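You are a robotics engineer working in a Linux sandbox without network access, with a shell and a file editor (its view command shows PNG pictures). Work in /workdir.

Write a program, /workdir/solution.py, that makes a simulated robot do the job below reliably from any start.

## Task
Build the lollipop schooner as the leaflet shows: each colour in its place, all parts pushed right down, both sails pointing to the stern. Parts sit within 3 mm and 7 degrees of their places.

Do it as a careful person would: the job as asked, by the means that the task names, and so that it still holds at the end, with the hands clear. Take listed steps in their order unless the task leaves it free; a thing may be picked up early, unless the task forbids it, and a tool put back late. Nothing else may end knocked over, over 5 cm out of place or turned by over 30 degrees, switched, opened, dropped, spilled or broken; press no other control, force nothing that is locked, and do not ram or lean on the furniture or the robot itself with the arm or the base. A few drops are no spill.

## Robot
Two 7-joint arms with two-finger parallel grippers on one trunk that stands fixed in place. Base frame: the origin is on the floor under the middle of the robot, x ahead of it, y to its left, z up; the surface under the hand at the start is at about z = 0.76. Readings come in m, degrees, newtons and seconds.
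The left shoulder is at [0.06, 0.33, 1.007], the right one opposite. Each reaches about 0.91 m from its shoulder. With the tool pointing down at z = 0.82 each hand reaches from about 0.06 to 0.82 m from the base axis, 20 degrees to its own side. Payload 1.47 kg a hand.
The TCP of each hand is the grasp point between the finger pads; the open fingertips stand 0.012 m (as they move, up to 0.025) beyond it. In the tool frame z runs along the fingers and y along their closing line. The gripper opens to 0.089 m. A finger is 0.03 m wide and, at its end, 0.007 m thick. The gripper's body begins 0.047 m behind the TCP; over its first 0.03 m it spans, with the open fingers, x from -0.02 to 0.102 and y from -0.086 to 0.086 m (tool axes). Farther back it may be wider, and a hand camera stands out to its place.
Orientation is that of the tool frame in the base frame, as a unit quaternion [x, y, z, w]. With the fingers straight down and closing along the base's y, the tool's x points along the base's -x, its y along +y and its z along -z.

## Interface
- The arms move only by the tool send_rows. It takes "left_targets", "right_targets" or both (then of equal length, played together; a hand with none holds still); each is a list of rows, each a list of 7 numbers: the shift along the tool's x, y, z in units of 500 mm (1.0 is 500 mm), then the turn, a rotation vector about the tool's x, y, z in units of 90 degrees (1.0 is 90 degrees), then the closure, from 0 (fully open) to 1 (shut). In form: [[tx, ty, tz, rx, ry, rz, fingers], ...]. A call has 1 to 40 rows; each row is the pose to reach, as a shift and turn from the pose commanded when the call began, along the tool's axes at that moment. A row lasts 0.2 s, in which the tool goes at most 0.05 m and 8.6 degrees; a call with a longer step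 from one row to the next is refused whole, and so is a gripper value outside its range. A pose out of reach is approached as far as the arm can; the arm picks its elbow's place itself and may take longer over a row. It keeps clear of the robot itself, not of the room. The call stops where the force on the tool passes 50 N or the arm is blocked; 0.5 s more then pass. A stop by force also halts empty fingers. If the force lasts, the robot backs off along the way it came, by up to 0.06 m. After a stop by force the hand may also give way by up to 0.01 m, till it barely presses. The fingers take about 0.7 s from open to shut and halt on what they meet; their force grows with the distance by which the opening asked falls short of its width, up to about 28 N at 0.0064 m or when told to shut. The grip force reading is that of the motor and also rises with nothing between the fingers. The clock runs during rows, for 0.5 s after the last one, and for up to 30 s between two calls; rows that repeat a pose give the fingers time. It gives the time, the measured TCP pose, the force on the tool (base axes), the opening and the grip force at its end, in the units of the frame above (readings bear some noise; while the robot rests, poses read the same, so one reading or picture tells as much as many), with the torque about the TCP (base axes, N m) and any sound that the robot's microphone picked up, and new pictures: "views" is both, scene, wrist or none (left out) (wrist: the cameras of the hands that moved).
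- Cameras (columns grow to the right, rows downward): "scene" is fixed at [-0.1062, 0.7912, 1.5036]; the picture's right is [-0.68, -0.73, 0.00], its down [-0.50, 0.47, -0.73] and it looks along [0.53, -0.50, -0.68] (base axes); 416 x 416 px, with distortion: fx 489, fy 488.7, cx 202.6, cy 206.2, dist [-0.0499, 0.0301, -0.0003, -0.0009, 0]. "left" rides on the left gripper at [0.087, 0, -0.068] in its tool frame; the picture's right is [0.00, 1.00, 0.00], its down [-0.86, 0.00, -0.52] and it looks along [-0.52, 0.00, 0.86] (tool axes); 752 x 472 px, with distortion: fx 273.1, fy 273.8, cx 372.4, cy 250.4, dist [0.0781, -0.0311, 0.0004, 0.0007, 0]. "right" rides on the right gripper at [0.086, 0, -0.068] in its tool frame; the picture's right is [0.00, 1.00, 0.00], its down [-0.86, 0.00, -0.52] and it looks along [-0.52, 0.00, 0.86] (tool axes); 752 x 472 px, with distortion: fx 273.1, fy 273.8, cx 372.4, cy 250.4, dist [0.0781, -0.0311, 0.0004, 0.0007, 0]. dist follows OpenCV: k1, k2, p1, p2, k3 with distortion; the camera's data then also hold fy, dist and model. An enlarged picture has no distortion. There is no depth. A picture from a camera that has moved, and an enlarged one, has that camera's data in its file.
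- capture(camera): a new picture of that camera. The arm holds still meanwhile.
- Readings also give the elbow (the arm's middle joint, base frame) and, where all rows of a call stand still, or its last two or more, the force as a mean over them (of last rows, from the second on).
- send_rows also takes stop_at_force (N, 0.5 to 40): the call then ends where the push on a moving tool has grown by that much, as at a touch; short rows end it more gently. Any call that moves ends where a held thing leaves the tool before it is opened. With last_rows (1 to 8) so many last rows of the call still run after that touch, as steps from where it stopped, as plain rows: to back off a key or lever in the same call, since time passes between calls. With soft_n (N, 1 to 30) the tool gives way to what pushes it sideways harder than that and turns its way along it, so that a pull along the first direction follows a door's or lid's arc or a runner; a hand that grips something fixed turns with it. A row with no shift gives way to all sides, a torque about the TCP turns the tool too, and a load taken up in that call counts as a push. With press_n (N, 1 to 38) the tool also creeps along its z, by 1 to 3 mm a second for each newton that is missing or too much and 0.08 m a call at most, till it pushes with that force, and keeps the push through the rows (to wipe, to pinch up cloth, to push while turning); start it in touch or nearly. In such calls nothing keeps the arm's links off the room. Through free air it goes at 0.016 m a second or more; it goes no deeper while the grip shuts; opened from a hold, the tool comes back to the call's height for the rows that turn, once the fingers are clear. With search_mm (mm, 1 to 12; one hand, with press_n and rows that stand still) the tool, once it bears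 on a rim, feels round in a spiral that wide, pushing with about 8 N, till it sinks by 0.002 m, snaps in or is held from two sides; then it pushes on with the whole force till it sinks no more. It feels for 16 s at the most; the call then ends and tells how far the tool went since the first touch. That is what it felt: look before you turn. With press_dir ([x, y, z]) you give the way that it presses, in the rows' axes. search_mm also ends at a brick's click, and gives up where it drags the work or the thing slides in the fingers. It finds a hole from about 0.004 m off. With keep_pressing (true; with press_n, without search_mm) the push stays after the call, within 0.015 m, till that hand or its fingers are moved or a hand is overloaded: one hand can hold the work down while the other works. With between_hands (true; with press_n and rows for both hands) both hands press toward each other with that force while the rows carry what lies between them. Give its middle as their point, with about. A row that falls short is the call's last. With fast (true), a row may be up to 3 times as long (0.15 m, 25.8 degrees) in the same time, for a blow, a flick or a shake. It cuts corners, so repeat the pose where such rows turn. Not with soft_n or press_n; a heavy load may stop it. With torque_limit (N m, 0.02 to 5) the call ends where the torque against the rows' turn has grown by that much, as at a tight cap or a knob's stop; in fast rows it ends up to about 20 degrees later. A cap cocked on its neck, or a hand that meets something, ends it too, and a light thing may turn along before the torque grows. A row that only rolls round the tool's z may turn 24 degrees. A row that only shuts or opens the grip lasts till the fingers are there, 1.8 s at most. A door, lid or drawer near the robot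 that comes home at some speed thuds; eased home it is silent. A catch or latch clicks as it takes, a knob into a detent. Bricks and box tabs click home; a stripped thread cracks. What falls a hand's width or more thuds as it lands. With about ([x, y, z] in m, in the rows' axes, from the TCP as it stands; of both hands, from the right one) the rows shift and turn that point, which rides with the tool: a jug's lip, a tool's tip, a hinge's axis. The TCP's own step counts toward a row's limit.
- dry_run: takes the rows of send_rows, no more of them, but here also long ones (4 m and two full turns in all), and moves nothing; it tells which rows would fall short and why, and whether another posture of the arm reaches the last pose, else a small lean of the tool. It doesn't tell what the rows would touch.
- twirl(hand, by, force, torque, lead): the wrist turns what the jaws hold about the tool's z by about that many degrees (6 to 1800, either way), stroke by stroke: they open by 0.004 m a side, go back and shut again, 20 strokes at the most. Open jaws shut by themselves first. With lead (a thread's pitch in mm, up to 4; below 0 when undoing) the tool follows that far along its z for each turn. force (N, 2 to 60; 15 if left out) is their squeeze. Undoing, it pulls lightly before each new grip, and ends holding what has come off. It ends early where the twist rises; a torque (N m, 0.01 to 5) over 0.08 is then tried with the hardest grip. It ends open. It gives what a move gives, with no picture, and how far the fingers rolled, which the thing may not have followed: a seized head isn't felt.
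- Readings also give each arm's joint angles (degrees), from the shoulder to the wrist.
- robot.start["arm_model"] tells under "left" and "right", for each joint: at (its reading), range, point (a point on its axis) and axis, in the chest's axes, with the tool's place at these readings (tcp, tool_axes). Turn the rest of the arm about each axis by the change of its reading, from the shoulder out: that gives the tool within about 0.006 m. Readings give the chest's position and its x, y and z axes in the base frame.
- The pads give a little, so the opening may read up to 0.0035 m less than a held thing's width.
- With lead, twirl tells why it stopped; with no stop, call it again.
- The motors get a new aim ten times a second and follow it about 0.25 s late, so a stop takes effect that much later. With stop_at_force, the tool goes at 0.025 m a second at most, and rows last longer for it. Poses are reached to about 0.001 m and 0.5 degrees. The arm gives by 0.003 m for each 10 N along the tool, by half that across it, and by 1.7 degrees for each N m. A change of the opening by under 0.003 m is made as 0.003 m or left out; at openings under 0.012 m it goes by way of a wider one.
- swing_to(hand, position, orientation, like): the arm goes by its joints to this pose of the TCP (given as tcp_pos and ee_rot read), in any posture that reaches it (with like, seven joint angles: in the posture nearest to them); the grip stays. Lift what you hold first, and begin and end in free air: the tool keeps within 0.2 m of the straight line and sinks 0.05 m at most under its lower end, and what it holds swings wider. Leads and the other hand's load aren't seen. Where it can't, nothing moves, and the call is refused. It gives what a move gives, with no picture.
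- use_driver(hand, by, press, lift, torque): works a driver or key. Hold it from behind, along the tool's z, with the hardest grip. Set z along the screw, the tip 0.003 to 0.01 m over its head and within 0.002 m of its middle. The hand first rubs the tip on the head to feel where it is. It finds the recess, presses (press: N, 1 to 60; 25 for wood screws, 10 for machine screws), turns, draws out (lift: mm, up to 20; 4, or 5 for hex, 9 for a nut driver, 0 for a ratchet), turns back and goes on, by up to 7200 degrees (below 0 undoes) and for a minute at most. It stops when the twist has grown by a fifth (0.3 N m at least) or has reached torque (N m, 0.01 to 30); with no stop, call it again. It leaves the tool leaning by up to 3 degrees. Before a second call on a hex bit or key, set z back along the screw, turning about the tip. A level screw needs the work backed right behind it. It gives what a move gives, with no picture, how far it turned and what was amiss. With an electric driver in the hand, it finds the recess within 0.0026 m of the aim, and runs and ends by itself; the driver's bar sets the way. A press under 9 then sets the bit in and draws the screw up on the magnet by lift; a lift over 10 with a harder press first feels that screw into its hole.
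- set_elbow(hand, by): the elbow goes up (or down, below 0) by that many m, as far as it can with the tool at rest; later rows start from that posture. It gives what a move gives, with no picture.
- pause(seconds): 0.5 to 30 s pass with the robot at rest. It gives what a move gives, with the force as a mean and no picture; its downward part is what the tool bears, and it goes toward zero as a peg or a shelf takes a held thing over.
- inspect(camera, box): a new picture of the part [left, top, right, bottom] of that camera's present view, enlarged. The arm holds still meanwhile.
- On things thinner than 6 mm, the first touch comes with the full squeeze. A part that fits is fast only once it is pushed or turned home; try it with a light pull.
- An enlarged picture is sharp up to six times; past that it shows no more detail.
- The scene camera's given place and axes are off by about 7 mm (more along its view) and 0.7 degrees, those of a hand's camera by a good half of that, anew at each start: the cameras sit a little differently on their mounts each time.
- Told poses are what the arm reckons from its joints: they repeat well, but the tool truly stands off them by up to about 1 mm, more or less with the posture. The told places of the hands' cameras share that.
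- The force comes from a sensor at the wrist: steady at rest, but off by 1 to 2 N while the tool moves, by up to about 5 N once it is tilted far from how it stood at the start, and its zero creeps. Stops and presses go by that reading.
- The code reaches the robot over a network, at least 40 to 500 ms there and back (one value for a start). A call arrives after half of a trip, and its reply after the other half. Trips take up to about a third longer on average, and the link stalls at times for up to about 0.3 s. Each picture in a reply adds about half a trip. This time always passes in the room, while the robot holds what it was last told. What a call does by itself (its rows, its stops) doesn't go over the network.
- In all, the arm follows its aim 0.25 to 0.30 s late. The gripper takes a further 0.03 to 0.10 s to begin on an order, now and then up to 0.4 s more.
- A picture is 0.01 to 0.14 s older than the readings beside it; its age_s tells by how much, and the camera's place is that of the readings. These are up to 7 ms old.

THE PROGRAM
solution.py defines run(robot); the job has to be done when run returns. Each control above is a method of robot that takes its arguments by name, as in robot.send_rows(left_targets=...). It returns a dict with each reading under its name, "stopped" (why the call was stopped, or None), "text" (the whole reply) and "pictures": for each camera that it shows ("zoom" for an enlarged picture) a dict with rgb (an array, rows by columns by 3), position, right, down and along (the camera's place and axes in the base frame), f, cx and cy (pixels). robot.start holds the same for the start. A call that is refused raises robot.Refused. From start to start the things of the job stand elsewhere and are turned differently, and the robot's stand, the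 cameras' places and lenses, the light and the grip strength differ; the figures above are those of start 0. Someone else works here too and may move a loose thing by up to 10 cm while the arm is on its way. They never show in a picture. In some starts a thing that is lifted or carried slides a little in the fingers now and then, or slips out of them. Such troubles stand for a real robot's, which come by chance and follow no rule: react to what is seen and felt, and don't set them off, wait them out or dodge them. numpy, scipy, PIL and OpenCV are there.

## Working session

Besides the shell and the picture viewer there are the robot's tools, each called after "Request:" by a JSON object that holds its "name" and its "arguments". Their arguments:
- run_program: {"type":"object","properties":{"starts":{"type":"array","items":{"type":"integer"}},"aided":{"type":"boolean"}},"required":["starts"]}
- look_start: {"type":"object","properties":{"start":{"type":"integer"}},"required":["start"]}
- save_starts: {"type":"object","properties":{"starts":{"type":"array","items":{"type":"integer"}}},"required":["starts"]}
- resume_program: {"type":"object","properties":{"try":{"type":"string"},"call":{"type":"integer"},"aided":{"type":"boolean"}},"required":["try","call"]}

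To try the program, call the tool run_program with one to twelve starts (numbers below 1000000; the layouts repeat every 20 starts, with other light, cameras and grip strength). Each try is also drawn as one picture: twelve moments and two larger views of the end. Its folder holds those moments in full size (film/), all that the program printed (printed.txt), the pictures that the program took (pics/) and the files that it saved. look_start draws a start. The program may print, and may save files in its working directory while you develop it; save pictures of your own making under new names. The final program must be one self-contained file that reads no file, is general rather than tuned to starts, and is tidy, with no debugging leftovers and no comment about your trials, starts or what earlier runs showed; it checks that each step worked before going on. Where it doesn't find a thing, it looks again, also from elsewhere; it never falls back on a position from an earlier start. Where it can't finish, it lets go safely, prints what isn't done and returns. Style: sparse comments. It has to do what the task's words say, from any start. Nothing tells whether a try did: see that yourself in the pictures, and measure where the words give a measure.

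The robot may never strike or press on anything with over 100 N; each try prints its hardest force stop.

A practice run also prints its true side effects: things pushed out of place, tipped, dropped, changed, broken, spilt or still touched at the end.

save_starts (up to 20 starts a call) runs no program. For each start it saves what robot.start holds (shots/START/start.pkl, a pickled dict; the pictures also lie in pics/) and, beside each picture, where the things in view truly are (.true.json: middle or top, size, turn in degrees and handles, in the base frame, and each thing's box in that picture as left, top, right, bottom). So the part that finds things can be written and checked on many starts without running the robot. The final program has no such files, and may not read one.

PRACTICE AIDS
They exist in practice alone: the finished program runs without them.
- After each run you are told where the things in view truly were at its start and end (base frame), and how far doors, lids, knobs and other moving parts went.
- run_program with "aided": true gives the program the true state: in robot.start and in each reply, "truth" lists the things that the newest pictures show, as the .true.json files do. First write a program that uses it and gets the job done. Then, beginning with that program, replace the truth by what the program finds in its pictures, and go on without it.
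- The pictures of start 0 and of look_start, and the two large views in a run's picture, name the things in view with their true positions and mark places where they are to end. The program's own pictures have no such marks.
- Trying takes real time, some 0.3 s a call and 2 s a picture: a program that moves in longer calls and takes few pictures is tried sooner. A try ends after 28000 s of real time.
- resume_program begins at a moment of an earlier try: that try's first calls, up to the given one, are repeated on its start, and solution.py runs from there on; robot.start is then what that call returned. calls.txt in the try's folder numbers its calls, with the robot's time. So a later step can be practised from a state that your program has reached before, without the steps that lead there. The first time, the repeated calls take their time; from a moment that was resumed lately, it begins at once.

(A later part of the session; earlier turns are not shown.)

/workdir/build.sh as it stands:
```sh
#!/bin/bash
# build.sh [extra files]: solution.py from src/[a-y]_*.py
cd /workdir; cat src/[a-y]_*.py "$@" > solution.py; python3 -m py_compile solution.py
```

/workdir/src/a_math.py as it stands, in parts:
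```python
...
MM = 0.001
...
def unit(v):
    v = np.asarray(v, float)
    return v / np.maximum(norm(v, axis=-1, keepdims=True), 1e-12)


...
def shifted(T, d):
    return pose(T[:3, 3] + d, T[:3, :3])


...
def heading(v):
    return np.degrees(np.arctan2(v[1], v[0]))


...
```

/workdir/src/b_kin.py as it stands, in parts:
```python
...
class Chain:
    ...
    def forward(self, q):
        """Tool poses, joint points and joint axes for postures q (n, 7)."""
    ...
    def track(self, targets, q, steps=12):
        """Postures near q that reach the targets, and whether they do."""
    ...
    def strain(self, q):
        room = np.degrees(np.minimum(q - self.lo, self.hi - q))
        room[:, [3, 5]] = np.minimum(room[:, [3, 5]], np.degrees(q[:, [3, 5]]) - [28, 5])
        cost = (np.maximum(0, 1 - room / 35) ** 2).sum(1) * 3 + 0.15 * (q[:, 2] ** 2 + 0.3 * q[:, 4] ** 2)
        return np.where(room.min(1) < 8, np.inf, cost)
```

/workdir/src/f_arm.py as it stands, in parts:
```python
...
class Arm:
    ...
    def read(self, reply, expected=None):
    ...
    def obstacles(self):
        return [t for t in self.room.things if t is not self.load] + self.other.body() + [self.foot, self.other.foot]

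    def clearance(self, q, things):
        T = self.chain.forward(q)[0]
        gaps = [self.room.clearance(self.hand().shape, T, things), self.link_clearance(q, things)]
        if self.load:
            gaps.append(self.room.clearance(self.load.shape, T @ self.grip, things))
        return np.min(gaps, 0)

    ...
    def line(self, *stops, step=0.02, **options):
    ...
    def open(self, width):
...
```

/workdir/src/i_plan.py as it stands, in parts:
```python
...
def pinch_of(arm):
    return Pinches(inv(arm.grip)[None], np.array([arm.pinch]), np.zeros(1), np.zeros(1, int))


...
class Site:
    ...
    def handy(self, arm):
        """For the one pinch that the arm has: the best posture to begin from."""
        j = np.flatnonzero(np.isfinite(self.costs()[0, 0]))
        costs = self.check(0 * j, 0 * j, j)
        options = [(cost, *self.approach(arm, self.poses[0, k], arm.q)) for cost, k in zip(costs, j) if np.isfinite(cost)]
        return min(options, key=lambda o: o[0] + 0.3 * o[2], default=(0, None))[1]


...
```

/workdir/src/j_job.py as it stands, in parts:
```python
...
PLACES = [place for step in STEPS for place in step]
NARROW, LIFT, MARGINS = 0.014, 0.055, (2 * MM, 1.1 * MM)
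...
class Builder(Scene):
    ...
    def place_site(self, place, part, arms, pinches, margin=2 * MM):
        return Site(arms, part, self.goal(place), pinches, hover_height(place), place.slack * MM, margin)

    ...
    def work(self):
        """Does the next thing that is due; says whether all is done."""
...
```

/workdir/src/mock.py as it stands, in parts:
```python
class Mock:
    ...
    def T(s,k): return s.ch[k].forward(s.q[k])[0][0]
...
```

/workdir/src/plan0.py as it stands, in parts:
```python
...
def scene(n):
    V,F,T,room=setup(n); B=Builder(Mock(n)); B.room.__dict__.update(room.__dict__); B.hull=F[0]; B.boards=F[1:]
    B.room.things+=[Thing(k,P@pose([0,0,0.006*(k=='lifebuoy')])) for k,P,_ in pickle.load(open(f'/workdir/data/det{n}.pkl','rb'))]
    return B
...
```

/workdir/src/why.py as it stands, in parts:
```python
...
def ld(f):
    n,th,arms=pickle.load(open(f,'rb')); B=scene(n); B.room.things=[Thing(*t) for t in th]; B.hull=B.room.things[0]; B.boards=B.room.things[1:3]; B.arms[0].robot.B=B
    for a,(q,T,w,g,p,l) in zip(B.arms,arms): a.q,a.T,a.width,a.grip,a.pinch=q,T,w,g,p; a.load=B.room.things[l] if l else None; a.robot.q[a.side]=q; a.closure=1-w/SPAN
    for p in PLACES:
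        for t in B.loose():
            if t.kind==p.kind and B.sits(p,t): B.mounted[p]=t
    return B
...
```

```bash
cd /workdir; sed -n 1,330p src/j_job.py
```

```text
# ---------------------------------------------------------------- the job

# Where a part goes in the hull's frame, over what stretch it is guided, and how far it may drop at the end (mm).
Place = collections.namedtuple('Place', 'name kind at travel slack mast', defaults=(0, None))
MAIN_MAST, FOREMAST = Place('main mast', 'mast', (0, 0, 0), 23), Place('foremast', 'mast', (102, 0, 0), 23)
STEPS = [
    [Place('rudder', 'rudder', (-110, 0, 0), 19, 4), Place('cabin', 'cabin', (-57.5, 0, 0), 9, 2)],
    [Place('lifebuoy', 'lifebuoy', (-57.5, 0, 32), 9)],
    [MAIN_MAST, FOREMAST],
    [Place('aft port lollipop', 'red lollipop', (22, 33, 41), 24),
     Place('fore port lollipop', 'teal lollipop', (70, 33, 41), 24),
     Place('aft starboard lollipop', 'teal lollipop', (22, -33, 41), 24),
     Place('fore starboard lollipop', 'red lollipop', (70, -33, 41), 24)],
    [Place('mainsail', 'white sail', (0, 0, 45.5), 120, 0, MAIN_MAST), Place('foresail', 'red sail', (102, 0, 45.5), 120, 0, FOREMAST)],
    [Place('main pennant', 'blue pennant', (0, 0, 150), 15, 0, MAIN_MAST),
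     Place('fore pennant', 'yellow pennant', (102, 0, 150), 15, 0, FOREMAST)]]
PLACES = [place for step in STEPS for place in step]
NARROW, LIFT, MARGINS = 0.014, 0.055, (2 * MM, 1.1 * MM)
LEVEL = spread([3, 3, 0.7], [0.1, 0.1, 1.5])


def hover_height(place):
    return (max(place.travel, 28 if place.kind == 'rudder' else 0) + 18) * MM


def whereabouts(thing, margin=0.012):
    return round_about(apply(thing.T, thing.shape.corners[::7]), margin)


def plain(thing):
    """Whether the last fit found the thing's edges; those of the white sail vanish before white paper."""
    return thing.support > (0.38 if thing.kind == 'white sail' else 0.5) and thing.lines > 15


class Astray(Trouble):
    pass


class Scene:
    """Keeps track of where the things are."""

    def __init__(self, robot):
        self.room = Room()
        self.arms = left, right = [Arm(robot, side, self.room) for side in ('left', 'right')]
        left.other, right.other = right, left
        self.hull, self.boards, self.mounted, self.missing = None, [], {}, []
        self.tries = collections.Counter()

    def loose(self):
        taken = [self.hull, *self.boards, *self.mounted.values(), *(arm.load for arm in self.arms)]
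        return [t for t in self.room.things if t not in taken]

    def lose(self, part):
        self.room.things.remove(part)
        self.mounted = {place: t for place, t in self.mounted.items() if t is not part}
        self.missing.append(part)
        for arm in self.arms:
            if arm.load is part:
                arm.hold(None)

    def refit(self, priors, views, ranges, **options):
        """Fits the things; one that is not found stays as it was, and what is mounted moves with the hull."""
        before = {thing: thing.T for thing in [self.hull, *priors]}
        if self.hull in priors:
            self.hull.T = pose([*self.hull.T[:2, 3], self.room.table + DECK * MM]) @ turn(Z, heading(self.hull.T[:, 0]))
        fit(priors, views, self.room.things, ranges, **options)
        for thing in priors:
            if not plain(thing):
                thing.T = before[thing]
        for thing in self.mounted.values():
            if thing not in priors:
                thing.T = self.hull.T @ inv(before[self.hull]) @ thing.T

    def overview(self, aside=0):
        for arm, y in zip(self.arms, (0.42, -0.08)):
            T = frame([0.39 + aside / 2, y + aside, self.room.table + 0.4], -Z, Y)
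            q = arm.posture(T, self.room.things, near=arm.q)[0]
            if q is not None:
                arm.travel(q)
        return [arm.picture() for arm in self.arms]

    def outline_of(self, kind, views, height, taken):
        T, score = match_outline(views, kind, self.room.table + height * MM, self.room.front, taken)
        if score < 0.35:
            raise Trouble(f'the {kind} is not to be seen')
        return T

    def views_of(self, centre, radius, bearing=0):
        """Pictures of a place from all sides."""
        points = centre + radius * np.array(box((-0.7, 0, 0.7), (-0.7, 0, 0.7), (0,)))
        arms = sorted((arm for arm in self.arms if not arm.load), key=lambda arm: norm(arm.chain.shoulder - centre))
        distances, views = np.array([1, 1.17, 1.4]) * (0.13 + radius), []
        for arm in arms:
            if not arm.other.load:
                arm.make_room([frame(centre + [0, dy, 0.2], -Z, Y) for dy in (-0.12, 0.12)])
            arm.open(NARROW)
            for way in (level(bearing + a, rise) for a, rise in ((72, 52), (0, 66), (288, 52), (180, 55))):
                if arm.look_at(points, distances, lambda w: (angle(w, way) / 20) ** 2, [t for t in self.room.things if t.kind in SHAPES]):
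                    views.append(arm.picture(round_about(centre, radius) if radius < 0.1 else None))
            if len(views) > 2:
                break
        return views

    def survey(self, aside):
        room = self.room
        room.things = []
        for arm in self.arms:
            arm.open(NARROW)
            arm.line(shifted(arm.T, Z * (room.table + 0.38 - arm.T[2, 3])), step=0.045)
        views = self.overview(aside)
        room.front, self.boards = front_edge(views, room.table), []
        for _ in range(2):
            T = self.outline_of('lollipop board', views, 9, self.boards)
            self.boards.append(Thing('lollipop board', T @ turn(Z, 180 * (T[0, 0] < 0))))
        self.boards = [Thing(kind, t.T) for kind, t in zip(('lollipop board', 'rigging board'), sorted(self.boards, key=lambda t: t.T[1, 3]))]
        room.front = max(room.front, min(apply(t.T, t.shape.corners)[:, 0].min() for t in self.boards) - 0.04)
        self.hull = Thing('hull', self.outline_of('hull', views, DECK, self.boards))
        room.things = fixtures = [self.hull] + self.boards
        fit({t: spread([8, 8, 0.2], [0.05, 0.05, 2]) for t in fixtures}, views, [], (16, 10, 6, 4))
        for arm in self.arms:
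            balance_colours(arm, views, fixtures)
        map_clutter(room, views)
        room.things = fixtures + [Thing('unknown', t.T, Shape([Piece(box((-130, 130), (-145, 145), (0, top)), ANY)], 30))
                                  for t, top in zip(self.boards, (100, 195))]
        close = [self.views_of(t.T[:3, 3] + 0.03 * Z, 0.165) for t in self.boards]
        views += close[0] + close[1]
        deck = apply(self.hull.T, MM * np.array(box((-124, 25, 174), (-50, 50), (1,))))
        for arm, bearing in zip(self.arms, (120, 240)):
            if arm.look_at(deck, (0.27, 0.33, 0.4), lambda w: (angle(w, level(bearing, 55)) / 25) ** 2, fixtures):
                views.append(arm.picture(deck))
        room.things = list(fixtures)
        fit({t: spread([5, 5, 0.2], [0.05, 0.05, 1]) for t in fixtures}, views, [], (14, 9, 5, 3, 2, 1.5),
            {arm: spread(5, 0.4) for arm in self.arms})
        for arm in self.arms:
            balance_colours(arm, views, fixtures)
        map_clutter(room, views)
        self.missing = [Thing(place.kind, self.boards[place.kind.split()[-1] in ('mast', 'sail', 'pennant')].T) for place in PLACES]
        for board, pictures in zip(self.boards, close):
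            self.search(pictures, board.T[:3, 3], 0.25, [t for t in self.missing if t.T is board.T])

    def search(self, views, centre, radius, wanted):
        found = Search(self.room, views, centre, radius, self.room.things).find([t.kind for t in wanted], wanted)
        for thing in found:
            self.missing.remove(min((t for t in self.missing if t.kind == thing.kind), key=lambda t: norm(t.middle - thing.middle)))
            self.room.things.append(thing)
        if found:
            fit({t: spread(2, 6) for t in found}, views, self.room.things, (3, 2, 1.5))
        for pennant in (t for t in found if 'pennant' in t.kind):
            if turn_over(pennant, views + self.end_views(pennant), self.room.things):
                fit({pennant: spread(2, 6)}, views, self.room.things, (3, 2, 1.5))

    def end_views(self, pennant):
        """Pictures of the ends of a pennant that lies on its side."""
        views, hiders = [], [t for t in self.room.things if t is not pennant]
        for z, outward in PENNANT_ENDS if abs(pennant.T[2, 2]) < 0.6 else []:
            points, axis = apply(pennant.T, MM * np.array(rod(5.5, z, z, sides=6))), outward * pennant.T[:3, 2]
            for arm in sorted(self.arms, key=lambda arm: norm(arm.chain.shoulder - pennant.middle)):
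                if not arm.load and arm.look_at(points, (0.16, 0.22, 0.3), lambda way: 16 * (1 - way @ axis) ** 2, hiders):
                    views.append(arm.picture(whereabouts(pennant, 0.03)))
                    break
        return views

    def look_over(self, centre, radius, bearing=0):
        """Brings the knowledge of a place up to date and looks there for what is missing."""
        views = self.views_of(centre, radius, bearing)
        if len(views) < 2:
            return
        for fixture in [self.hull] + self.boards:
            if fixture.distance(centre[None], 0.3)[0] < radius:
                self.refit({fixture: LEVEL}, views, (8, 4, 2), steady=True)
                if fixture.support < 0.4 and fixture.lines > 100:
                    return self.find_again(fixture)
        for thing in self.loose():
            if norm((thing.middle - centre)[:2]) < radius + 0.03:
                fit({thing: spread(1.5, 4)}, views, self.room.things, (3, 2, 1.5), steady=True)
                if thing.support < 0.55 and thing.lines > 40:
                    self.lose(thing)
        self.search(views, centre, radius + 0.03, list(self.missing))

    def find_again(self, fixture):
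        """Finds the hull or a board after it has been moved."""
        views, before = self.overview(RNG.uniform(-0.05, 0.05)), fixture.T
        others = [t for t in [self.hull] + self.boards if t is not fixture]
        T = self.outline_of(fixture.kind, views, (before[2, 3] - self.room.table) / MM, others)
        fixture.T = min(T, T @ turn(Z, 180 * (fixture is not self.hull)), key=lambda T: gap(T, before)[1])
        fit({fixture: spread([8, 8, 0.2], [0.05, 0.05, 2])}, views, others, (16, 10, 6, 4, 2))
        riders = self.mounted.values() if fixture is self.hull else [
            t for t in self.loose() if fixture.shape.distance(apply(inv(before), t.middle[None]) * [1, 1, 0], 1)[0] == 0]
        for thing in riders:
            thing.T = fixture.T @ inv(before) @ thing.T

    def locate(self, part):
        """Looks for a missing part where it was last known to be, and then all along the table."""
        last = np.r_[max(part.middle[0], self.room.front + 0.06), part.middle[1], self.room.table + 0.025]
        sweep = [np.array([self.room.front + 0.17, y, last[2]]) for y in np.arange(-0.45, 0.8, 0.24)]
        places = [(last, 0.125, 0), (last, 0.17, 40)] + [(p, 0.18, 20) for p in sorted(sweep, key=lambda p: norm(p - last))]
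        for place in places:
            if part in self.missing:
                self.look_over(*place)
        if part in self.missing:
            raise Trouble(f'the {part.kind} is nowhere to be seen')

    def goal(self, place):
        """Where the part belongs, going by the mast as it stands if it sits on one."""
        if place.mast in self.mounted:
            mast = self.mounted[place.mast].T
            return frame(apply(mast, place.at[2] * MM * Z), mast[:3, 2], self.hull.T[:3, 1])
        return self.hull.T @ pose(np.array(place.at) * MM)

    def error(self, place, part):
        """How far the part is above and beside its place, and by how many degrees it is turned and leans."""
        goal = self.goal(place)
        like, foot = nearest_like(part.kind, goal, part.T), -41 * MM * Z * ('lollipop' in part.kind)
        offset, D = (apply(part.T, foot) - apply(goal, foot)) @ goal[:3, :3], inv(like) @ part.T
        return offset[2], norm(offset[:2]), abs(np.degrees(rotvec(D[:3, :3])[2])), angle(D[:3, 2], Z)

    def sits(self, place, part, leeway=1.0):
        return np.less(self.error(place, part), leeway * np.array([2.6 * MM, 3 * MM, 3.5, 7])).all()

    def guided(self, place, part):
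        """Whether the part is on its pin or in its hole, however far."""
        high, aside, _, lean = self.error(place, part)
        return high < (place.travel - 2) * MM and aside < 6 * MM and lean < 12

    def covered(self, place):
        return any(p.at[:2] == place.at[:2] and p.at[2] > place.at[2] for p in self.mounted)

    def base_priors(self, place):
        mast = self.mounted.get(place.mast)
        if mast:
            return {mast: spread([1.2, 1.2, 0.7], 2, lever=mast.T[:3, 3] - 0.012 * Z - mast.middle)}
        return {self.hull: LEVEL}

    def watch(self, arm, points, subjects, later=(), unlike=None):
        """Pictures of the points from two sides: by the other arm and, if they show there, by the arm as it stands."""
        def penalty(way):
            slant = 8 * (way[2] - 0.52) ** 2
            return slant + (4 * (way @ first) ** 2 if unlike is None else 2 * (way @ first) ** 2 + 5 * (way @ unlike) ** 4)

        hiders, window = [t for t in self.room.things if t not in subjects], round_about(points, 0.022)
        eye = arm.camera().eye
        first = unit(eye - points.mean(0))
        blind = not arm.camera().sees(points, hiders).any() or any(t.distance(eye[None], 1)[0] < 0.04 for t in hiders)
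        views = [] if blind else [arm.picture(window)]
        arm.other.open(NARROW)
        for _ in range(1 + blind):
            if arm.other.look_at(points, (0.17, 0.22, 0.3), penalty, hiders, arm.bodies([arm.T, *later])):
                views.append(arm.other.picture(window))
                first, unlike = 0 * Z, unit(views[-1].eye - points.mean(0))
        return views or [arm.picture(window)]


class Builder(Scene):
    def grip_prior(self, arm, slip=1):
        return spread([2.5 * slip, 0.7, 2.5 * slip], [2.5, 5 * slip, 2.5], arm.T, apply(arm.T, 0.014 * Z) - arm.load.middle)

    def see_load(self, arm, views, priors=None):
        """Finds the held part in the views, also if it has slid in the fingers."""
        part = arm.load
        self.refit({part: self.grip_prior(arm), **(priors or {})}, views, (7, 4, 2.5, 1.5))
        if part.support < 0.6:
            held, pivot = arm.T @ arm.grip, apply(arm.T, 0.014 * Z)
            slides = RNG.normal(size=(3000, 6)) * [0.009, 0.001, 0.009, 0.06, 0.45, 0.06] * RNG.random((3000, 1)) ** 0.5
            poses = np.array([about(pivot, pose(R=arm.T[:3, :3]) @ twist(s) @ pose(R=arm.T[:3, :3].T)) @ held for s in slides])
            others = [t for t in self.room.things if t is not part]
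            slid = Search(self.room, views, pivot, part.shape.radius + 0.04, others, aloft=True).best(part.kind, poses)
            if slid.support > part.support + 0.05:
                part.T = slid.T
                self.refit({part: self.grip_prior(arm), **(priors or {})}, views, (3, 2, 1.5))
        return plain(part)

    def place_site(self, place, part, arms, pinches, margin=2 * MM):
        return Site(arms, part, self.goal(place), pinches, hover_height(place), place.slack * MM, margin)

    def pick_site(self, part, margin):
        guides = [p for p in PLACES if p.kind == part.kind and self.guided(p, part)]
        return Site(self.arms, part, part.T, pinches_of(part.kind), max([LIFT, *map(hover_height, guides)]), None, margin)

    def plan(self, part, place, margin):
        """A cost, a site and a choice for taking the part so that the same hand can mount it, or else pass it on."""
        pinches = pinches_of(part.kind)
        source, target = self.pick_site(part, margin), self.place_site(place, part, self.arms, pinches)
        direct = next((c for c in choose(pinches, [source, target])[:40] if reachable(c, [source, target])), None)
        options = [(direct.cost, source, direct)] if direct else []
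        if not direct or direct.cost > 5.5:
            for giver in varied(choose(pinches, [source], 300))[:16]:
                if len(options) < 5 and reachable(giver, [source]):
                    for taker, _ in handovers(target, giver.arm, part, inv(part.T) @ giver.poses[0], giver.width):
                        options.append((giver.cost + taker.cost + 3, source, giver))
                        break
        return min(options, key=lambda o: o[0], default=None)

    def close_on(self, arm, part, T, width):
        """Goes in along the fingers and grips."""
        before = arm.width
        stopped = arm.line(backed(T, STANDOFF - 0.01), T, step=0.005, stop_at_force=4)
        if stopped and gap(arm.T, T)[0] < 3 * MM:
            arm.line(backed(arm.T, 1.5 * MM))
        if not stopped or gap(arm.T, T)[0] < 5 * MM:
            if arm.shut(width):
                arm.hold(part)
                arm.pinch = width
                return True
            arm.open(max(before, arm.width + 4 * MM))
        arm.line(backed(T, STANDOFF), step=0.01)
        return False

    def look_again(self, arm, part):
        """Checks from close by that the part still lies as it did; gives the small correction."""
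        before, views = part.T, [arm.picture(whereabouts(part, 0.02))]
        fit({part: spread([1.2, 1.2, 0.6], 2.5)}, views, self.room.things, (4, 2.5, 1.5))
        if part.lines > 15 and (not plain(part) or norm(part.middle - apply(before, part.shape.middle)) > 4 * MM):
            self.lose(part)
            raise Trouble(f'the {part.kind} is not where it was')
        if turn_over(part, views, self.room.things):
            raise Trouble(f'the {part.kind} is the other way up')
        return part.T @ inv(before)

    def grip(self, part, site, choice):
        arm, T = choice.arm, choice.poses[0]
        arm.dismiss_other()
        arm.open(choice.width + site.gape)
        arm.travel(site.approach(arm, T, arm.q)[0])
        arm.make_room([T, shifted(T, site.lift * Z)])
        seen = self.look_again(arm, part) @ T
        if not self.close_on(arm, part, shifted(seen, Z * max(0, T[2, 3] - seen[2, 3] - 0.5 * MM)), choice.width):
            self.lose(part)
            raise Trouble(f'no hold on the {part.kind}')
```

```bash
cd /workdir; sed -n 331,650p src/j_job.py; cat src/dry.py src/why.py
```

```text
        return arm

    def pick(self, part, site, choice):
        arm = self.grip(part, site, choice)
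        if arm.line(shifted(arm.T, site.lift * Z), step=0.005, stop_at_force=12) or not arm.grasps(choice.width):
            self.let_go(arm)
            self.lose(part)
            raise Trouble(f'the {part.kind} did not come along')
        return arm

    def pass_on(self, giver, place):
        """Hands the part to the other arm, in a pinch that serves to mount it."""
        part, taker = giver.load, giver.other
        target = self.place_site(place, part, [taker], pinches_of(part.kind))
        for _ in range(4):
            choice, postures = next(handovers(target, giver, part, inv(giver.grip), giver.pinch), (None, None))
            if not choice:
                continue
            taker.open(choice.width + GAPE)
            giver.travel(postures[0])
            if not taker.reach(postures[1]):
                continue
            before = part.T
            if not self.see_load(giver, [arm.picture(whereabouts(part)) for arm in (taker, giver)]):
                raise Trouble(f'the {part.kind} is not to be seen in the hand')
            T = nearest_like(part.kind, part.T, before) @ choice.poses[1]
            giver.hold(part)
            if np.greater(gap(backed(T, STANDOFF), taker.T), (0.035, 20)).any():
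                continue
            if handover_room(T[None], choice.width, giver.T, giver.pinch)[0] > 1.5 * MM and self.close_on(taker, part, T, choice.width):
                self.let_go(giver)
                return taker
        raise Trouble(f'the {part.kind} cannot be passed to the other hand')

    def insert(self, arm, place, site):
        """Lines the part up with its place by sight and lowers it by feel. Gives False if it has to be held otherwise."""
        part, unlike, blind, shifts, misses = arm.load, None, 0, 0, []
        while len(misses) < (8 if arm.pinch == BALL else 3):
            goal, priors = nearest_like(part.kind, self.goal(place), part.T), self.base_priors(place)
            T, mouth = goal @ inv(arm.grip), apply(self.goal(place), mouth_of(place))
            later = [T, backed(T, STANDOFF)]
            arm.make_room(later)
            views = self.watch(arm, np.vstack([mouth, apply(part.T, key_points(part.kind))]), [part, *priors], later, unlike)
            unlike = None
            if self.see_load(arm, views, priors):
                arm.hold(part)
            if not all(map(plain, [part, *priors])):
                unlike, blind = unit(views[-1].eye - mouth), blind + 1
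                if blind > 1 and plain(part):
                    raise Astray(f'the place of the {place.name} is not to be seen')
                if blind > 2 or not arm.grasps(arm.pinch):
                    raise Trouble(f'the {part.kind} is not to be seen in the hand')
                continue
            T, up = nearest_like(part.kind, self.goal(place), part.T) @ inv(arm.grip), self.goal(place)[:3, 2]
            short = max(0, self.hull.T[2, 3] + 1.2 * MM - apply(T, fingertips(arm.pinch))[:, 2].min())
            room = clearance(arm.hand().shape, shifted(T, up * short)[None], site.things)[0]
            if short > (place.slack + 3) * MM or room < 0.3 * MM or gap(arm.T, T)[1] > 20:
                arm.line(shifted(arm.T, 0.015 * Z))
                return False
            near = shifted(T, up * (place.travel + 5) * MM)
            if shifts < 3 and np.greater(gap(arm.T, near), (4 * MM, 2.5)).any():
                level_with = shifted(near, up * max(0, (arm.T - near)[:3, 3] @ up))
                arm.line(level_with, near, step=0.006, stop_at_force=4)
                unlike = unit(views[-1].eye - mouth) if arm.pinch == BALL and not shifts else None
                shifts += 1
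                continue
            unlike, tip = unit(views[-1].eye - mouth), apply(arm.grip, mouth_of(place) - place.travel * MM * Z)
            aside = next_aim([apply(miss, tip) - apply(T, tip) for miss in misses], unlike)
            if self.lower(arm, place, shifted(T, aside + up * short), short, [shifted(near, aside)]):
                return True
            arm.line(shifted(arm.T, up * ((near - arm.T)[:3, 3] @ up)), step=0.004)
            shifts, misses = 1, misses + [shifted(T, aside)]
        raise Trouble(f'the {place.name} does not go on')

    def lower(self, arm, place, T, short=0, via=()):
        """Pushes the part down its guide till the tool is at T, `short` of home; says whether it got there."""
        def left():
            return (arm.T - T)[:3, 3] @ up

        def at_mouth():
            return left() + short > (place.travel - 4) * MM

        def push_home(force):
            if left() > 1 * MM:
                arm.line(shifted(arm.T, -up * (left() + 2 * MM)), step=0.003, stop_at_force=force, soft_n=2.5)

        firm, up = arm.pinch != BALL, self.goal(place)[:3, 2]
        arm.line(*via, shifted(T, -2 * MM * up), step=0.004, stop_at_force=4 if firm else 3)
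        if firm and left() + short < (place.travel + 3) * MM:
            push_home(9)
            if at_mouth():
                arm.rows([arm.T] * 3, press_n=8, search_mm=4, press_dir=(-up @ arm.T[:3, :3]).tolist())
                push_home(9)
        elif not at_mouth():
            push_home(5)
        return left() < 2.5 * MM and arm.grasps(arm.pinch)

    def let_go(self, arm, gape=GAPE):
        arm.hold(None)
        arm.open(max(arm.pinch, arm.width) + gape)
        arm.line(backed(arm.T, STANDOFF), step=0.01)

    def verify(self, arm, place):
        """Measures how the part sits; unless it is home, it counts as loose again."""
        part, unlike = self.mounted[place], None
        for _ in range(2):
            part.T = nearest_like(part.kind, self.goal(place), part.T)
            priors = self.base_priors(place)
            views = self.watch(arm, apply(part.T, key_points(part.kind, True)), [part, *priors], unlike=unlike)
            self.refit({part: spread([1.5, 1.5, 4], [3, 3, 8]), **priors}, views, (6, 3.5, 2, 1.5))
            if plain(part) and self.sits(place, part):
                return
            unlike = unit(views[-1].eye - part.middle)
        del self.mounted[place]
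        if not plain(part):
            self.lose(part)
        raise Trouble(f'the {place.name} does not sit right')

    def mount(self, part, place, source, choice):
        arm = self.pick(part, source, choice)
        for _ in range(5):
            site = self.place_site(place, part, [arm], pinch_of(arm), 1 * MM)
            q = site.handy(arm)
            if q is None:
                arm = self.pass_on(arm, place)
                continue
            arm.travel(q)
            try:
                done = self.insert(arm, place, site)
            except Astray:
                self.find_again(self.hull)
                continue
            if done:
                self.mounted[place] = part
                self.let_go(arm, site.widest(arm))
                return self.verify(arm, place)
        raise Trouble(f'no way to hold the {part.kind} for its place')

    def adjust(self, part, place):
        """Turns and pushes home a part that is on its guide already; says whether there was a way to take it."""
        site = Site(self.arms, part, part.T, pinches_of(part.kind), 0, None, 1.5 * MM)
        way_home = nearest_like(part.kind, self.goal(place), part.T) @ inv(part.T)
        for choice in choose(site.pinches, [site], 100):
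            T = way_home @ choice.poses[0]
            if clearance(hand_shape(choice.width + site.gape), T[None], site.things)[0] > MM and reachable(choice, [site]):
                arm = self.grip(part, site, choice)
                self.lower(arm, place, nearest_like(part.kind, self.goal(place), part.T) @ inv(arm.grip))
                self.mounted[place] = part
                self.let_go(arm, site.gape)
                self.verify(arm, place)
                return True
        return False

    def set_down(self, arm):
        """Lays the load on a free spot, as flat as the grip allows and handy for its place, or else on whatever is below."""
        part, depth = arm.load, arm.T[2, 3] - self.room.table
        place = next(p for p in PLACES if p.kind == part.kind and p not in self.mounted)
        rests, fingers = np.array(Model(part.kind).rests), arm.grip[2, :3]
        spots = (T for lean in (0, 0.4, 1, 3) for T in resting_places(self.room, part, unit(rests + lean * fingers))[:25])
        options = ((T, Site([arm], part, T, pinch_of(arm), LIFT, 0.012).handy(arm)) for T in spots)
        for k, (T, q) in enumerate(o for o in options if o[1] is not None):
            part.T = T
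            handy = k > 5 or self.plan(part, place, MARGINS[0])
            arm.carry()
            if handy and arm.reach(q):
                depth = LIFT + 4 * MM
                break
        arm.line(shifted(arm.T, -depth * Z), step=0.005, stop_at_force=3)
        self.let_go(arm)
        self.lose(part)

    def push(self, part):
        """Pushes the part into the open with the shut fingers; says whether there was a way."""
        for arm, q, T, shift in ways_to_push(self.arms, part):
            arm.dismiss_other()
            arm.open(0)
            arm.travel(q)
            arm.make_room([T, shifted(T, shift)])
            T = shifted(T, (self.look_again(arm, part) @ T - T)[:3, 3] * [1, 1, 0])
            if arm.line(shifted(T, 0.045 * Z), T, step=0.004, stop_at_force=2.5):
                arm.line(shifted(arm.T, 1.5 * MM * Z))
            if gap(arm.T, T)[0] < 5 * MM:
                arm.line(shifted(arm.T, shift), step=0.003, stop_at_force=4)
            arm.line(shifted(arm.T, -2 * MM * unit(shift)), shifted(arm.T, 0.05 * Z), step=0.01)
            self.lose(part)
            return True
        return False

    def free(self, part):
        """Moves a part that cannot be taken as it lies, or a neighbour that hems it in."""
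        neighbours = [t for t in self.loose() if t is not part and clearance(part.shape, part.T[None], [t], 0.03)[0] < 0.025]
        for thing in sorted([part] + neighbours, key=lambda t: self.tries[t.kind]):
            self.tries[thing.kind] += 1
            for margin in MARGINS:
                site = self.pick_site(thing, margin)
                for choice in choose(site.pinches, [site])[:30]:
                    if reachable(choice, [site]):
                        return self.set_down(self.pick(thing, site, choice))
            if self.push(thing):
                return None
        raise Trouble(f'the {part.kind} cannot be taken')

    def do_next(self, places):
        for part in [t for t in self.missing if t.kind in [p.kind for p in places]]:
            self.locate(part)
        pairs = [(part, place) for place in places for part in self.loose() if part.kind == place.kind]
        for part, place in pairs:
            if self.guided(place, part):
                self.tries[place] += 1
                if not self.sits(place, part) and self.tries[place] < 3 and self.adjust(part, place):
                    return None
                if self.sits(place, part, 1.5) or self.covered(place):
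                    self.mounted[place] = part
                    return None
        for margin in MARGINS:
            for place in places:
                plans = [(plan, part) for part, p in pairs if p is place and (plan := self.plan(part, place, margin))]
                if plans:
                    (_, source, choice), part = min(plans, key=lambda o: o[0][0])
                    self.tries[place] = 0
                    return self.mount(part, place, source, choice)
        return self.free(pairs[RNG.integers(len(pairs))][0])

    def check_all(self):
        """Looks the boat over; what does not sit right counts as loose again."""
        views = self.views_of(apply(self.hull.T, [0, 0, 0.06]), 0.14)
        self.refit({self.hull: LEVEL}, views, (8, 4, 2))
        if not plain(self.hull):
            self.find_again(self.hull)
            raise Trouble('the boat is not where it was')
        doubtful = []
        for place, part in self.mounted.items():
            fit({part: spread(2, [3, 3, 8])}, views, self.room.things, (4, 2.5, 1.5), steady=True)
            hidden = self.covered(place) and not place.mast
            if not (hidden or self.tries[place] > 2 or (plain(part) and self.sits(place, part))):
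                doubtful.append(place)
        for place in doubtful:
            self.verify(self.look_closer(self.mounted[place]), place)

    def look_closer(self, part):
        points, hiders = apply(part.T, key_points(part.kind, True)), [t for t in self.room.things if t is not part]
        for arm in sorted(self.arms, key=lambda arm: norm(arm.chain.shoulder - part.middle)):
            if arm.look_at(points, (0.17, 0.22, 0.3), lambda way: 5 * (way[2] - 0.55) ** 2, hiders):
                break
        return arm

    def recover(self):
        """Frees the hands after something went wrong."""
        for arm in self.arms:
            arm.line(shifted(arm.T, 0.02 * Z), step=0.005, stop_at_force=8)
            if arm.load and not arm.grasps(arm.pinch):
                self.lose(arm.load)
        for arm in self.arms:
            if arm.load:
                self.set_down(arm)

    def work(self):
        """Does the next thing that is due; says whether all is done."""
        if any(arm.load for arm in self.arms):
            self.recover()
        for step in STEPS:
            if places := [place for place in step if place not in self.mounted]:
                self.do_next(places)
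                return False
        self.check_all()
        return True

    def attempt(self, action, *arguments):
        try:
            return action(*arguments)
        except Exception as trouble:
            print(f'Trouble: {trouble}.')
            self.tries['trouble'] += 1
            return False

    def build(self):
        if any(self.attempt(self.survey, aside) is None for aside in (0, 0.07, -0.07)):
            for _ in range(70):
                if self.tries['trouble'] > 30 or self.attempt(self.work):
                    break
        if any(arm.load for arm in self.arms):
            self.attempt(self.recover)
        for arm in self.arms:
            self.attempt(arm.park)
        undone = [place.name for place in PLACES if place not in self.mounted or not self.sits(place, self.mounted[place], 1.5)]
        print('Not done: ' + ', '.join(undone) + '.' if undone else 'The schooner is built.')


def key_points(kind, mounted=False):
    """Points of a part that a picture has to show."""
    points = {'rudder': [(0, 0, 0), (0, 0, 14), (-30, 0, -30), (10, 0, 8)], 'cabin': box((-24, 24), (-18, 18), (4,)) + [(0, 0, 33)],
              'lifebuoy': box((-14, 14), (-14, 14), (2,)), 'mast': [(0, 0, z) for z in ((3, 45, 100, 160) if mounted else (-20, 0, 25, 50))],
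              'lollipop': [(0, 0, z) for z in ((-38, -22, 0, 10) if mounted else (-64, -52, 0))],
              'sail': [(0, 0, 0), (0, 0, 25), (0, 0, 50), (-55, 0, 10)], 'pennant': [(0, 0, -8), (0, 0, 2), (0, 0, 19), (-36, 0, 11)]}
    return np.array(points[kind.split()[-1]]) * MM


def mouth_of(place):
    """Where, in the seated part's frame, it first meets its guide."""
    return np.array([0, 0, {'lollipop': -39, 'mast': 2, 'rudder': 2}.get(place.kind.split()[-1], place.travel + 2)]) * MM


def next_aim(misses, sight):
    """A small offset that keeps off the spots that missed; pictures tell least along their line of sight."""
    offsets = np.array([r * MM * level(a) for r in np.arange(0, 3.1, 0.25) for a in range(0, 360, 15)])
    costs = (offsets ** 2).sum(1) / MM ** 2 - 0.6 * (offsets @ level(heading(sight)) / MM) ** 2
    for miss in misses:
        costs += 8 * np.exp(-(norm((offsets - miss)[:, :2], axis=1) / (1.1 * MM)) ** 3)
    return offsets[costs.argmin()]


def run(robot):
    Builder(robot).build()
# whole job with true poses and no pictures: routes, arm-to-arm gaps
exec(open('/workdir/src/st.py').read())
EV=[]
def fit(priors,*a,**k):
    for t in priors: t.support,t.lines=0.8,200
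class V0: pass
def turn_over(*a): return False
def picture(s,points=None):
    v=V0(); v.eye=s.camera().eye; return v
Arm.picture=picture
def shut(s,w): s.open(w); return True
Arm.shut=shut; Arm.grasps=lambda s,w:True
def locate(s,p): s.missing.remove(p); s.room.things.append(p)
Builder.locate=locate
_sw=Mock.swing_to
def swing_to(s,hand,position,orientation,like):
    a=s.B.arms[hand=='right']; body=[Thing(t.kind,t.T,t.shape) for t in a.other.body()]; Q=np.linspace(a.q,np.radians(like),12)[1:]
    g=min(clearance(a.hand().shape,a.chain.forward(Q)[0],body,0.04).min(),min((t.distance(a.links(*a.chain.forward(Q)[1:])[:,2:],0.2)-LINK_RADII[2:]).min() for t in body))
    if g<0.028: EV.append(f'gap{g*1e3:.0f}@{sys._getframe(3).f_code.co_name[:4]}')
    return _sw(s,hand,position,orientation,like)
Mock.swing_to=swing_to
_watch=Scene.watch
def watch(s,arm,*a,**k):
    v=_watch(s,arm,*a,**k)
    if len(v)<2: EV.append('1v:'+a[1][0].kind[:3]+a[1][0].kind.split()[-1][0]+('' if arm.load else '*'))
    return v
Scene.watch=watch
def note(n):
    f=getattr(Builder,n)
    def g(s,*a,**k): EV.append(n.upper()); return f(s,*a,**k)
    setattr(Builder,n,g)
for n_ in ('pass_on','set_down','adjust'): note(n_)
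def drag(s,p):
    for arm,q,T,shift in ways_to_push(s.arms,p):
        EV.append('DRAG'); arm.open(0); arm.travel(q); p.T=shifted(p.T,shift); return True
    return False
Builder.push=drag
if __name__=='__main__':
  for n in map(int,sys.argv[1:]):
    B=scene(n); r=B.arms[0].robot; r.B=B; EV.clear(); t0=time.time()
    for a in B.arms: a.open(NARROW); a.line(shifted(a.T,Z*(0.76+0.38-a.T[2,3])),step=0.045)
    for k in range(22):
        if sum(e[0]=='[' for e in EV)>2: break
        try:
            if B.work(): break
        except Trouble as e:
            EV.append(f'[{e}]'); pickle.dump((n,[(t.kind,t.T) for t in B.room.things],[(a.q,a.T,a.width,a.grip,a.pinch,a.load and B.room.things.index(a.load)) for a in B.arms]),open(f'/tmp/dry{n}_{k}.pkl','wb'))
    print(n,len(B.mounted),'calls',r.n,'sim',round(r.t),'cpu',round(time.time()-t0),' '.join(EV),flush=True)
exec(open('/workdir/src/dry.py').read().split("if __name__=='__main__':\n  for n")[0])
def ld(f):
    n,th,arms=pickle.load(open(f,'rb')); B=scene(n); B.room.things=[Thing(*t) for t in th]; B.hull=B.room.things[0]; B.boards=B.room.things[1:3]; B.arms[0].robot.B=B
    for a,(q,T,w,g,p,l) in zip(B.arms,arms): a.q,a.T,a.width,a.grip,a.pinch=q,T,w,g,p; a.load=B.room.things[l] if l else None; a.robot.q[a.side]=q; a.closure=1-w/SPAN
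    for p in PLACES:
        for t in B.loose():
            if t.kind==p.kind and B.sits(p,t): B.mounted[p]=t
    return B
for f in sys.argv[1:]:
    B=ld(f); a=[a for a in B.arms if a.load][0]; part=a.load; place=[p for p in PLACES if p.kind==part.kind and p not in B.mounted][0]
    site=B.place_site(place,part,[a],pinch_of(a),MM); q=site.handy(a); th=a.obstacles()
    print(f,place.name,a.side,'q0',np.degrees(a.q).round(),'q1',np.degrees(q).round(),'other',a.other.T[:3,3]*1e3)
    for qq in (a.q,q):
        T=a.chain.forward(qq)[0]; print('  tcp',T[0,:3,3]*1e3,'z',T[0,:3,2],'hand',B.room.clearance(a.hand().shape,T,th)*1e3,'load',B.room.clearance(part.shape,T@a.grip,th)*1e3,'links',a.link_clearance([qq],th)*1e3,a.link_clearance([qq],a.other.body())*1e3,'front',B.room.front)
    print('  line',(a.clearance(np.linspace(a.q,q,25),th)*1e3).round())
    for k in range(3): t0=time.time(); print('  route',len(a.route(q)),round(time.time()-t0,1))
```

```bash
cd /workdir; export OMP_NUM_THREADS=1 OPENBLAS_NUM_THREADS=1; ./build.sh; python3 src/why.py /tmp/dry37_6.pkl /tmp/dry39_0.pkl /tmp/dry39_1.pkl; cat src/st.py src/mock.py
```

```text
/tmp/dry37_6.pkl fore port lollipop right q0 [-13.  14.  -5. 119.  16.  58. -89.] q1 [  34.   39.  -18.  109.  112.   89. -145.] other [ 360.1  619.9 1120. ]
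  tcp [ 509.  -433.8  849.7] z [-0.1  0.2 -1. ] hand [20.] load [20.] links [23.1] [23.1] front 0.33999999999999997
  tcp [545.2  73.5 902.1] z [-0.  1. -0.] hand [9.6] load [18.] links [23.1] [23.1] front 0.33999999999999997
  line [20. 20. 20. 20. 20. 20. 14. 12. 10.  9.  8.  9. 10. 11.  3. 12. 18. 20. 20. 13.  0.  0.  0.  7. 10.]
  route 0 2.6
  route 0 2.9
  route 0 3.1
/tmp/dry39_0.pkl rudder left q0 [  40.  100. -116.  111.  107.  146. -150.] q1 [-83.  97. 103. 113. -65.  91. -60.] other [ 360. -620. 1120.]
  tcp [531.1 363.9 890.9] z [-0.  -0.5 -0.9] hand [20.] load [20.] links [23.1] [23.1] front 0.30000000000000004
  tcp [531.1 363.9 875.9] z [-0.  -0.5 -0.9] hand [20.] load [8.5] links [23.1] [23.1] front 0.30000000000000004
  line [  20.    0.    0.  -40.  -75.  -73. -167. -258. -339. -407. -460. -498. -518. -521. -507. -475. -428. -365. -288. -200. -120. -133.  -90.  -23.    9.]
  route 0 2.1
  route 0 1.8
  route 0 1.8
exec(open('/workdir/src/plan0.py').read().split("if __name__=='__main__':\n  for n")[0])
def state(run,k,n):
    B=Builder(Mock(n)); S=pickle.load(open(f'/workdir/runs/{run}/state{k}.pkl','rb')); B.room.things=th=[Thing(*t) for t in S['things']]; B.room.inside,B.room.front=S['inside'],S['front']
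    B.hull=th[0]; B.boards=th[1:3]; B.mounted={p:th[S['mounted'][p.name]] for p in PLACES if p.name in S['mounted']}; B.missing=[Thing(*t) for t in S['missing']]
    for a,d in zip(B.arms,S['arms']): a.__dict__.update(d); a.load=None if d['load'] is None else th[d['load']]; a.robot.q[a.side]=a.q
    return B
np.set_printoptions(precision=1,suppress=True,linewidth=200)
from PIL import Image
def views_at(run,B,t0,t1):
    d=f'/workdir/runs/{run}'; ts=[float(l.split()[1]) for l in open(d+'/calls.txt') if 'inspect' in l or 'capture' in l]
    fs=sorted((f for f in glob.glob(d+'/pics/*.png') if '/000_' not in f),key=lambda f:int(f.split('/')[-1].split('_')[0])); out=[]
    for t,f in zip(ts,fs):
        if t0<=t<=t1:
            p=json.load(open(f[:-3]+'json')); p['rgb']=np.array(Image.open(f).convert('RGB')); out.append((t,f,p))
    return out
def view(B,p,side):
    a=B.arms[side]; T=camera_pose(p)@inv(a.told_mount); return View(p,T@a.mount,[Thing('hand',T,hand_shape(0.014))],a)
class Mock:
    class Refused(Exception): pass
    def __init__(s,n):
        s.start=S=pickle.load(open(f'/workdir/shots/{n}/start.pkl','rb')); S['truth']=[]
        for c in ('scene','left','right'): S['truth']+=json.load(open(f'/workdir/shots/{n}/pics/000_{c}.true.json'))['things']
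        s.ch={k:Chain(S['arm_model'][k],pose(S['chest position'],np.array(S['chest axes']).T)) for k in ('left','right')}
        s.q={k:np.radians(S[k+'_joint angles']) for k in s.ch}; s.w={k:0.0888 for k in s.ch}; s.t=0; s.n=0; s.pics=0
    def T(s,k): return s.ch[k].forward(s.q[k])[0][0]
    def reply(s):
        r=dict(stopped=None,text='',time=s.t); s.n+=1
        for k in s.ch:
            T=s.T(k); r.update({k+'_tcp_pos':T[:3,3],k+'_ee_rot':Rotation.from_matrix(T[:3,:3]).as_quat(),k+'_joint angles':np.degrees(s.q[k]),k+'_gripper_width':s.w[k],k+'_ft_force':[0,0,0],k+'_finger_force':5})
        return r
    def swing_to(s,hand,position,orientation,like): s.t+=0.8+np.abs(np.radians(like)-s.q[hand]).max(); s.q[hand]=np.radians(like); return s.reply()
    def send_rows(s,left_targets=None,right_targets=None,**kw):
        k,rows=('left',left_targets) if left_targets else ('right',right_targets); T0=s.T(k); assert len(rows)<=40
        for r in rows[len(rows)%3::3]+rows[-1:]:
            s.q[k]=s.ch[k].track((T0@twist(np.r_[np.array(r[:3])*0.5,np.array(r[3:6])*np.pi/2]))[None],s.q[k][None])[0][0]
        s.w[k]=0.0888*(1-r[6]); s.t+=0.5+0.2*len(rows); return s.reply()
    def capture(s,camera):
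        p=dict(s.start['pictures'][camera]); C=s.T(camera)@MOUNT0; s.pics+=1
        p.update(position=C[:3,3],right=C[:3,0],down=C[:3,1],along=C[:3,2]); return dict(pictures={camera:p,'zoom':p},truth=s.start['truth'])
    def inspect(s,camera,box): return s.capture(camera)Traceback (most recent call last):
  File "/workdir/src/why.py", line 10, in <module>
    B=ld(f); a=[a for a in B.arms if a.load][0]; part=a.load; place=[p for p in PLACES if p.kind==part.kind and p not in B.mounted][0]
               ~~~~~~~~~~~~~~~~~~~~~~~~~~~~~^^^
IndexError: list index out of range
```

```bash
cd /workdir; export OMP_NUM_THREADS=1 OPENBLAS_NUM_THREADS=1; cat src/plan0.py; cat > /tmp/t39.py <<'E'
exec(open('/workdir/src/dry.py').read().split("if __name__=='__main__':\n  for n")[0])
import traceback
B=scene(39); r=B.arms[0].robot; r.B=B
for a in B.arms: a.open(NARROW); a.line(shifted(a.T,Z*(0.76+0.38-a.T[2,3])),step=0.045)
for t in B.room.things: print(t.kind,(t.T[:3,3]*1e3).round(),round(heading(t.T[:,0])),t.T[:3,2].round(2))
def tr(cls,n):
    f=getattr(cls,n)
    def g(s,*a,**k):
        v=f(s,*a,**k); print(n,getattr(s,'side',''),v if isinstance(v,(bool,type(None))) else '', np.degrees(s.q).round() if hasattr(s,'q') else ''); return v
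    setattr(cls,n,g)
for n in ('travel','reach','park'): tr(Arm,n)
for n in ('insert','pick','lower'): tr(Builder,n)
try: B.work()
except Exception: traceback.print_exc()
E
python3 /tmp/t39.py
```

```text
# offline planning test over the layouts with true poses
exec(open('/workdir/src/det.py').read().split("if __name__")[0]); exec(open('/workdir/src/mock.py').read())
def scene(n):
    V,F,T,room=setup(n); B=Builder(Mock(n)); B.room.__dict__.update(room.__dict__); B.hull=F[0]; B.boards=F[1:]
    B.room.things+=[Thing(k,P@pose([0,0,0.006*(k=='lifebuoy')])) for k,P,_ in pickle.load(open(f'/workdir/data/det{n}.pkl','rb'))]
    return B
if __name__=='__main__':
  for n in map(int,sys.argv[1:]):
    B=scene(n); s=f'{n}'; t0=time.time()
    for step in STEPS:
        for place in step:
            for margin in MARGINS:
                parts=[t for t in B.loose() if t.kind==place.kind]; tight='t'*(margin<0.002)
                plans=[(p,t) for t in parts if (p:=B.plan(t,place,margin))]
                if plans: break
            (cost,source,c),part=min(plans,key=lambda o:o[0][0],default=((0,B.pick_site(parts[0],margin),None),parts[0]))
            tl=lambda T: f'{angle(T[:3,2],-Z):.0f}'
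            s+=f" {place.kind[:2]+place.kind.split()[-1][0]}:"+(f"{c.arm.side[0].upper()}{cost:.1f}"+('H' if len(c.poses)==1 else '')+tight+('s' if c.width==0.004 else '') if c else 'NONE')
            if not c: s+=f'(g{len(choose(source.pinches,[source],300))})'
            part.T=B.goal(place); B.mounted[place]=part
    print(s,round(time.time()-t0),flush=True)
hull [525. 217. 810.] -93 [-0.  0.  1.]
lollipop board [ 461. -114.  769.] 0 [ 0. -0.  1.]
rigging board [451. 525. 769.] -3 [0. 0. 1.]
cabin [ 409. -112.  770.] 73 [ 0. -0.  1.]
rudder [ 370. -234.  781.] 28 [0.8 0.4 0.4]
teal lollipop [ 488. -218.  783.] -142 [ 0.6 -0.8  0.2]
red lollipop [ 481. -274.  774.] 144 [0.6 0.8 0.2]
lifebuoy [ 342. -149.  776.] 111 [0. 0. 1.]
teal lollipop [ 649. -121.  774.] -153 [ 0.4 -0.9  0.2]
red lollipop [538. -26. 836.] -170 [ 0.1 -0.1  1. ]
white sail [456. 425. 770.] -93 [-0.  0.  1.]
mast [378. 474. 797.] 90 [ 0. -0.  1.]
red sail [521. 420. 770.] -93 [0. 0. 1.]
blue pennant [411. 633. 768.] 143 [0. 0. 1.]
yellow pennant [470. 571. 769.] -128 [0. 0. 1.]
mast [383. 548. 797.] -146 [ 0. -0.  1.]
reach right True [ -16.  -25.  -10.  116.   -4.   89. -115.]
park right True [ -16.  -25.  -10.  116.   -4.   89. -115.]
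reach left True [27. 55. 34. 65.  8. 75. 75.]
travel left None [27. 55. 34. 65.  8. 75. 75.]
pick   
reach left True [-83.  97. 104. 113. -65.  91. -60.]
travel left None [-83.  97. 104. 113. -65.  91. -60.]
reach right True [ 63.  34.  12.  82. -47.  55. -95.]
insert  False 
reach right True [-19. -12. -22. 103.  -4.  88. -70.]
park right True [-19. -12. -22. 103.  -4.  88. -70.]
reach left True [-139. -102.   65.  112.  108.  145. -150.]
travel left None [-139. -102.   65.  112.  108.  145. -150.]
reach right True [ 37.  30.  10.  82.  12.  51. 135.]
insert  False 
reach left True [ 97. -97. -77. 113. -65.  91. -60.]
travel left None [ 97. -97. -77. 113. -65.  91. -60.]
insert  False 
reach left True [  41.  102. -115.  112.  108.  145. -150.]
travel left None [  41.  102. -115.  112.  108.  145. -150.]
insert  False 
reach left False [  40.  100. -116.  111.  107.  146. -150.]
reach right True [-19. -12. -22. 103.  -4.  88. 110.]
park right True [-19. -12. -22. 103.  -4.  88. 110.]
reach left False [  40.  100. -116.  111.  107.  146. -150.]
park right True [-19. -12. -22. 103.  -4.  88. 110.]
reach left False [  40.  100. -116.  111.  107.  146. -150.]Traceback (most recent call last):
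  File "/tmp/t39.py", line 13, in <module>
    try: B.work()
         ~~~~~~^^
  File "/workdir/src/j_job.py", line 593, in work
    self.do_next(places)
    ~~~~~~~~~~~~^^^^^^^^
  File "/workdir/src/j_job.py", line 551, in do_next
    return self.mount(part, place, source, choice)
           ~~~~~~~~~~^^^^^^^^^^^^^^^^^^^^^^^^^^^^^
  File "/workdir/src/j_job.py", line 457, in mount
    arm.travel(q)
    ~~~~~~~~~~^^^
  File "/tmp/t39.py", line 9, in g
    v=f(s,*a,**k); print(n,getattr(s,'side',''),v if isinstance(v,(bool,type(None))) else '', np.degrees(s.q).round() if hasattr(s,'q') else ''); return v
  File "/workdir/src/f_arm.py", line 229, in travel
    raise Trouble(f'no clear way for the {self.side} arm')
Trouble: no clear way for the left arm
```

```bash
cd /workdir; export OMP_NUM_THREADS=1 OPENBLAS_NUM_THREADS=1; cat > /tmp/t37.py <<'E'
exec(open('/workdir/src/why.py').read().split("for f in sys.argv")[0])
B=ld('/tmp/dry37_6.pkl'); a=[a for a in B.arms if a.load][0]; part=a.load; place=[p for p in PLACES if p.kind==part.kind and p not in B.mounted][0]
site=B.place_site(place,part,[a],pinch_of(a),MM); q=site.handy(a); th=a.obstacles()
print('hull',B.hull.T[:3,3],heading(B.hull.T[:,0]))
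T=a.chain.forward(q)[0][0]; print(T)
for name,qq in (('start',a.q),('goal',q)):
  T=a.chain.forward(qq)[0][0]
  for d in (Z,-T[:3,2],unit(Z-T[:3,2]),unit(Z+X),unit(Z-X)):
    P=np.array([shifted(T,d*s) for s in np.arange(0,0.2,0.02)]); Q,ok=a.chain.track(P,np.tile(qq,(len(P),1)))
    print(name,d.round(1),(a.clearance(Q,th)*1e3).round(),ok.all(),np.isfinite(a.chain.strain(Q)).all())
E
python3 /tmp/t37.py
```

```text
hull [0.5 0.1 0.8] -43.62712582219078
[[ 0.   1.  -0.   0.5]
 [ 0.   0.   1.   0.1]
 [ 1.  -0.  -0.   0.9]
 [ 0.   0.   0.   1. ]]
start [0. 0. 1.] [20. 20. 20. 20. 20. 20. 20. 20. 20. 20.] True True
start [ 0.1 -0.2  1. ] [20. 20. 20. 20. 20. 20. 20. 20. 20. 20.] True True
start [ 0.  -0.1  1. ] [20. 20. 20. 20. 20. 20. 20. 20. 20. 20.] True True
start [0.7 0.  0.7] [20. 20. 20. 20. 20. 20. 20. 20. 20. 20.] True True
start [-0.7  0.   0.7] [20. 20. 20. 20. 20. 20. 20. 20. 20. 20.] True True
goal [0. 0. 1.] [10. 10. 10. 10. 12. 17. 20. 20. 20. 20.] True True
goal [ 0. -1.  0.] [10.  6.  0.  0. 13. 18. 20. 20. 20. 20.] True True
goal [ 0.  -0.7  0.7] [10.  7.  0.  0.  0.  7. 20. 20. 20. 20.] True True
goal [0.7 0.  0.7] [10.  0.  0.  0.  9. 20. 20. 20. 20. 20.] True True
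goal [-0.7  0.   0.7] [10.  0.  0.  0.  6.  7. 11. 20. 20. 20.] True True
```

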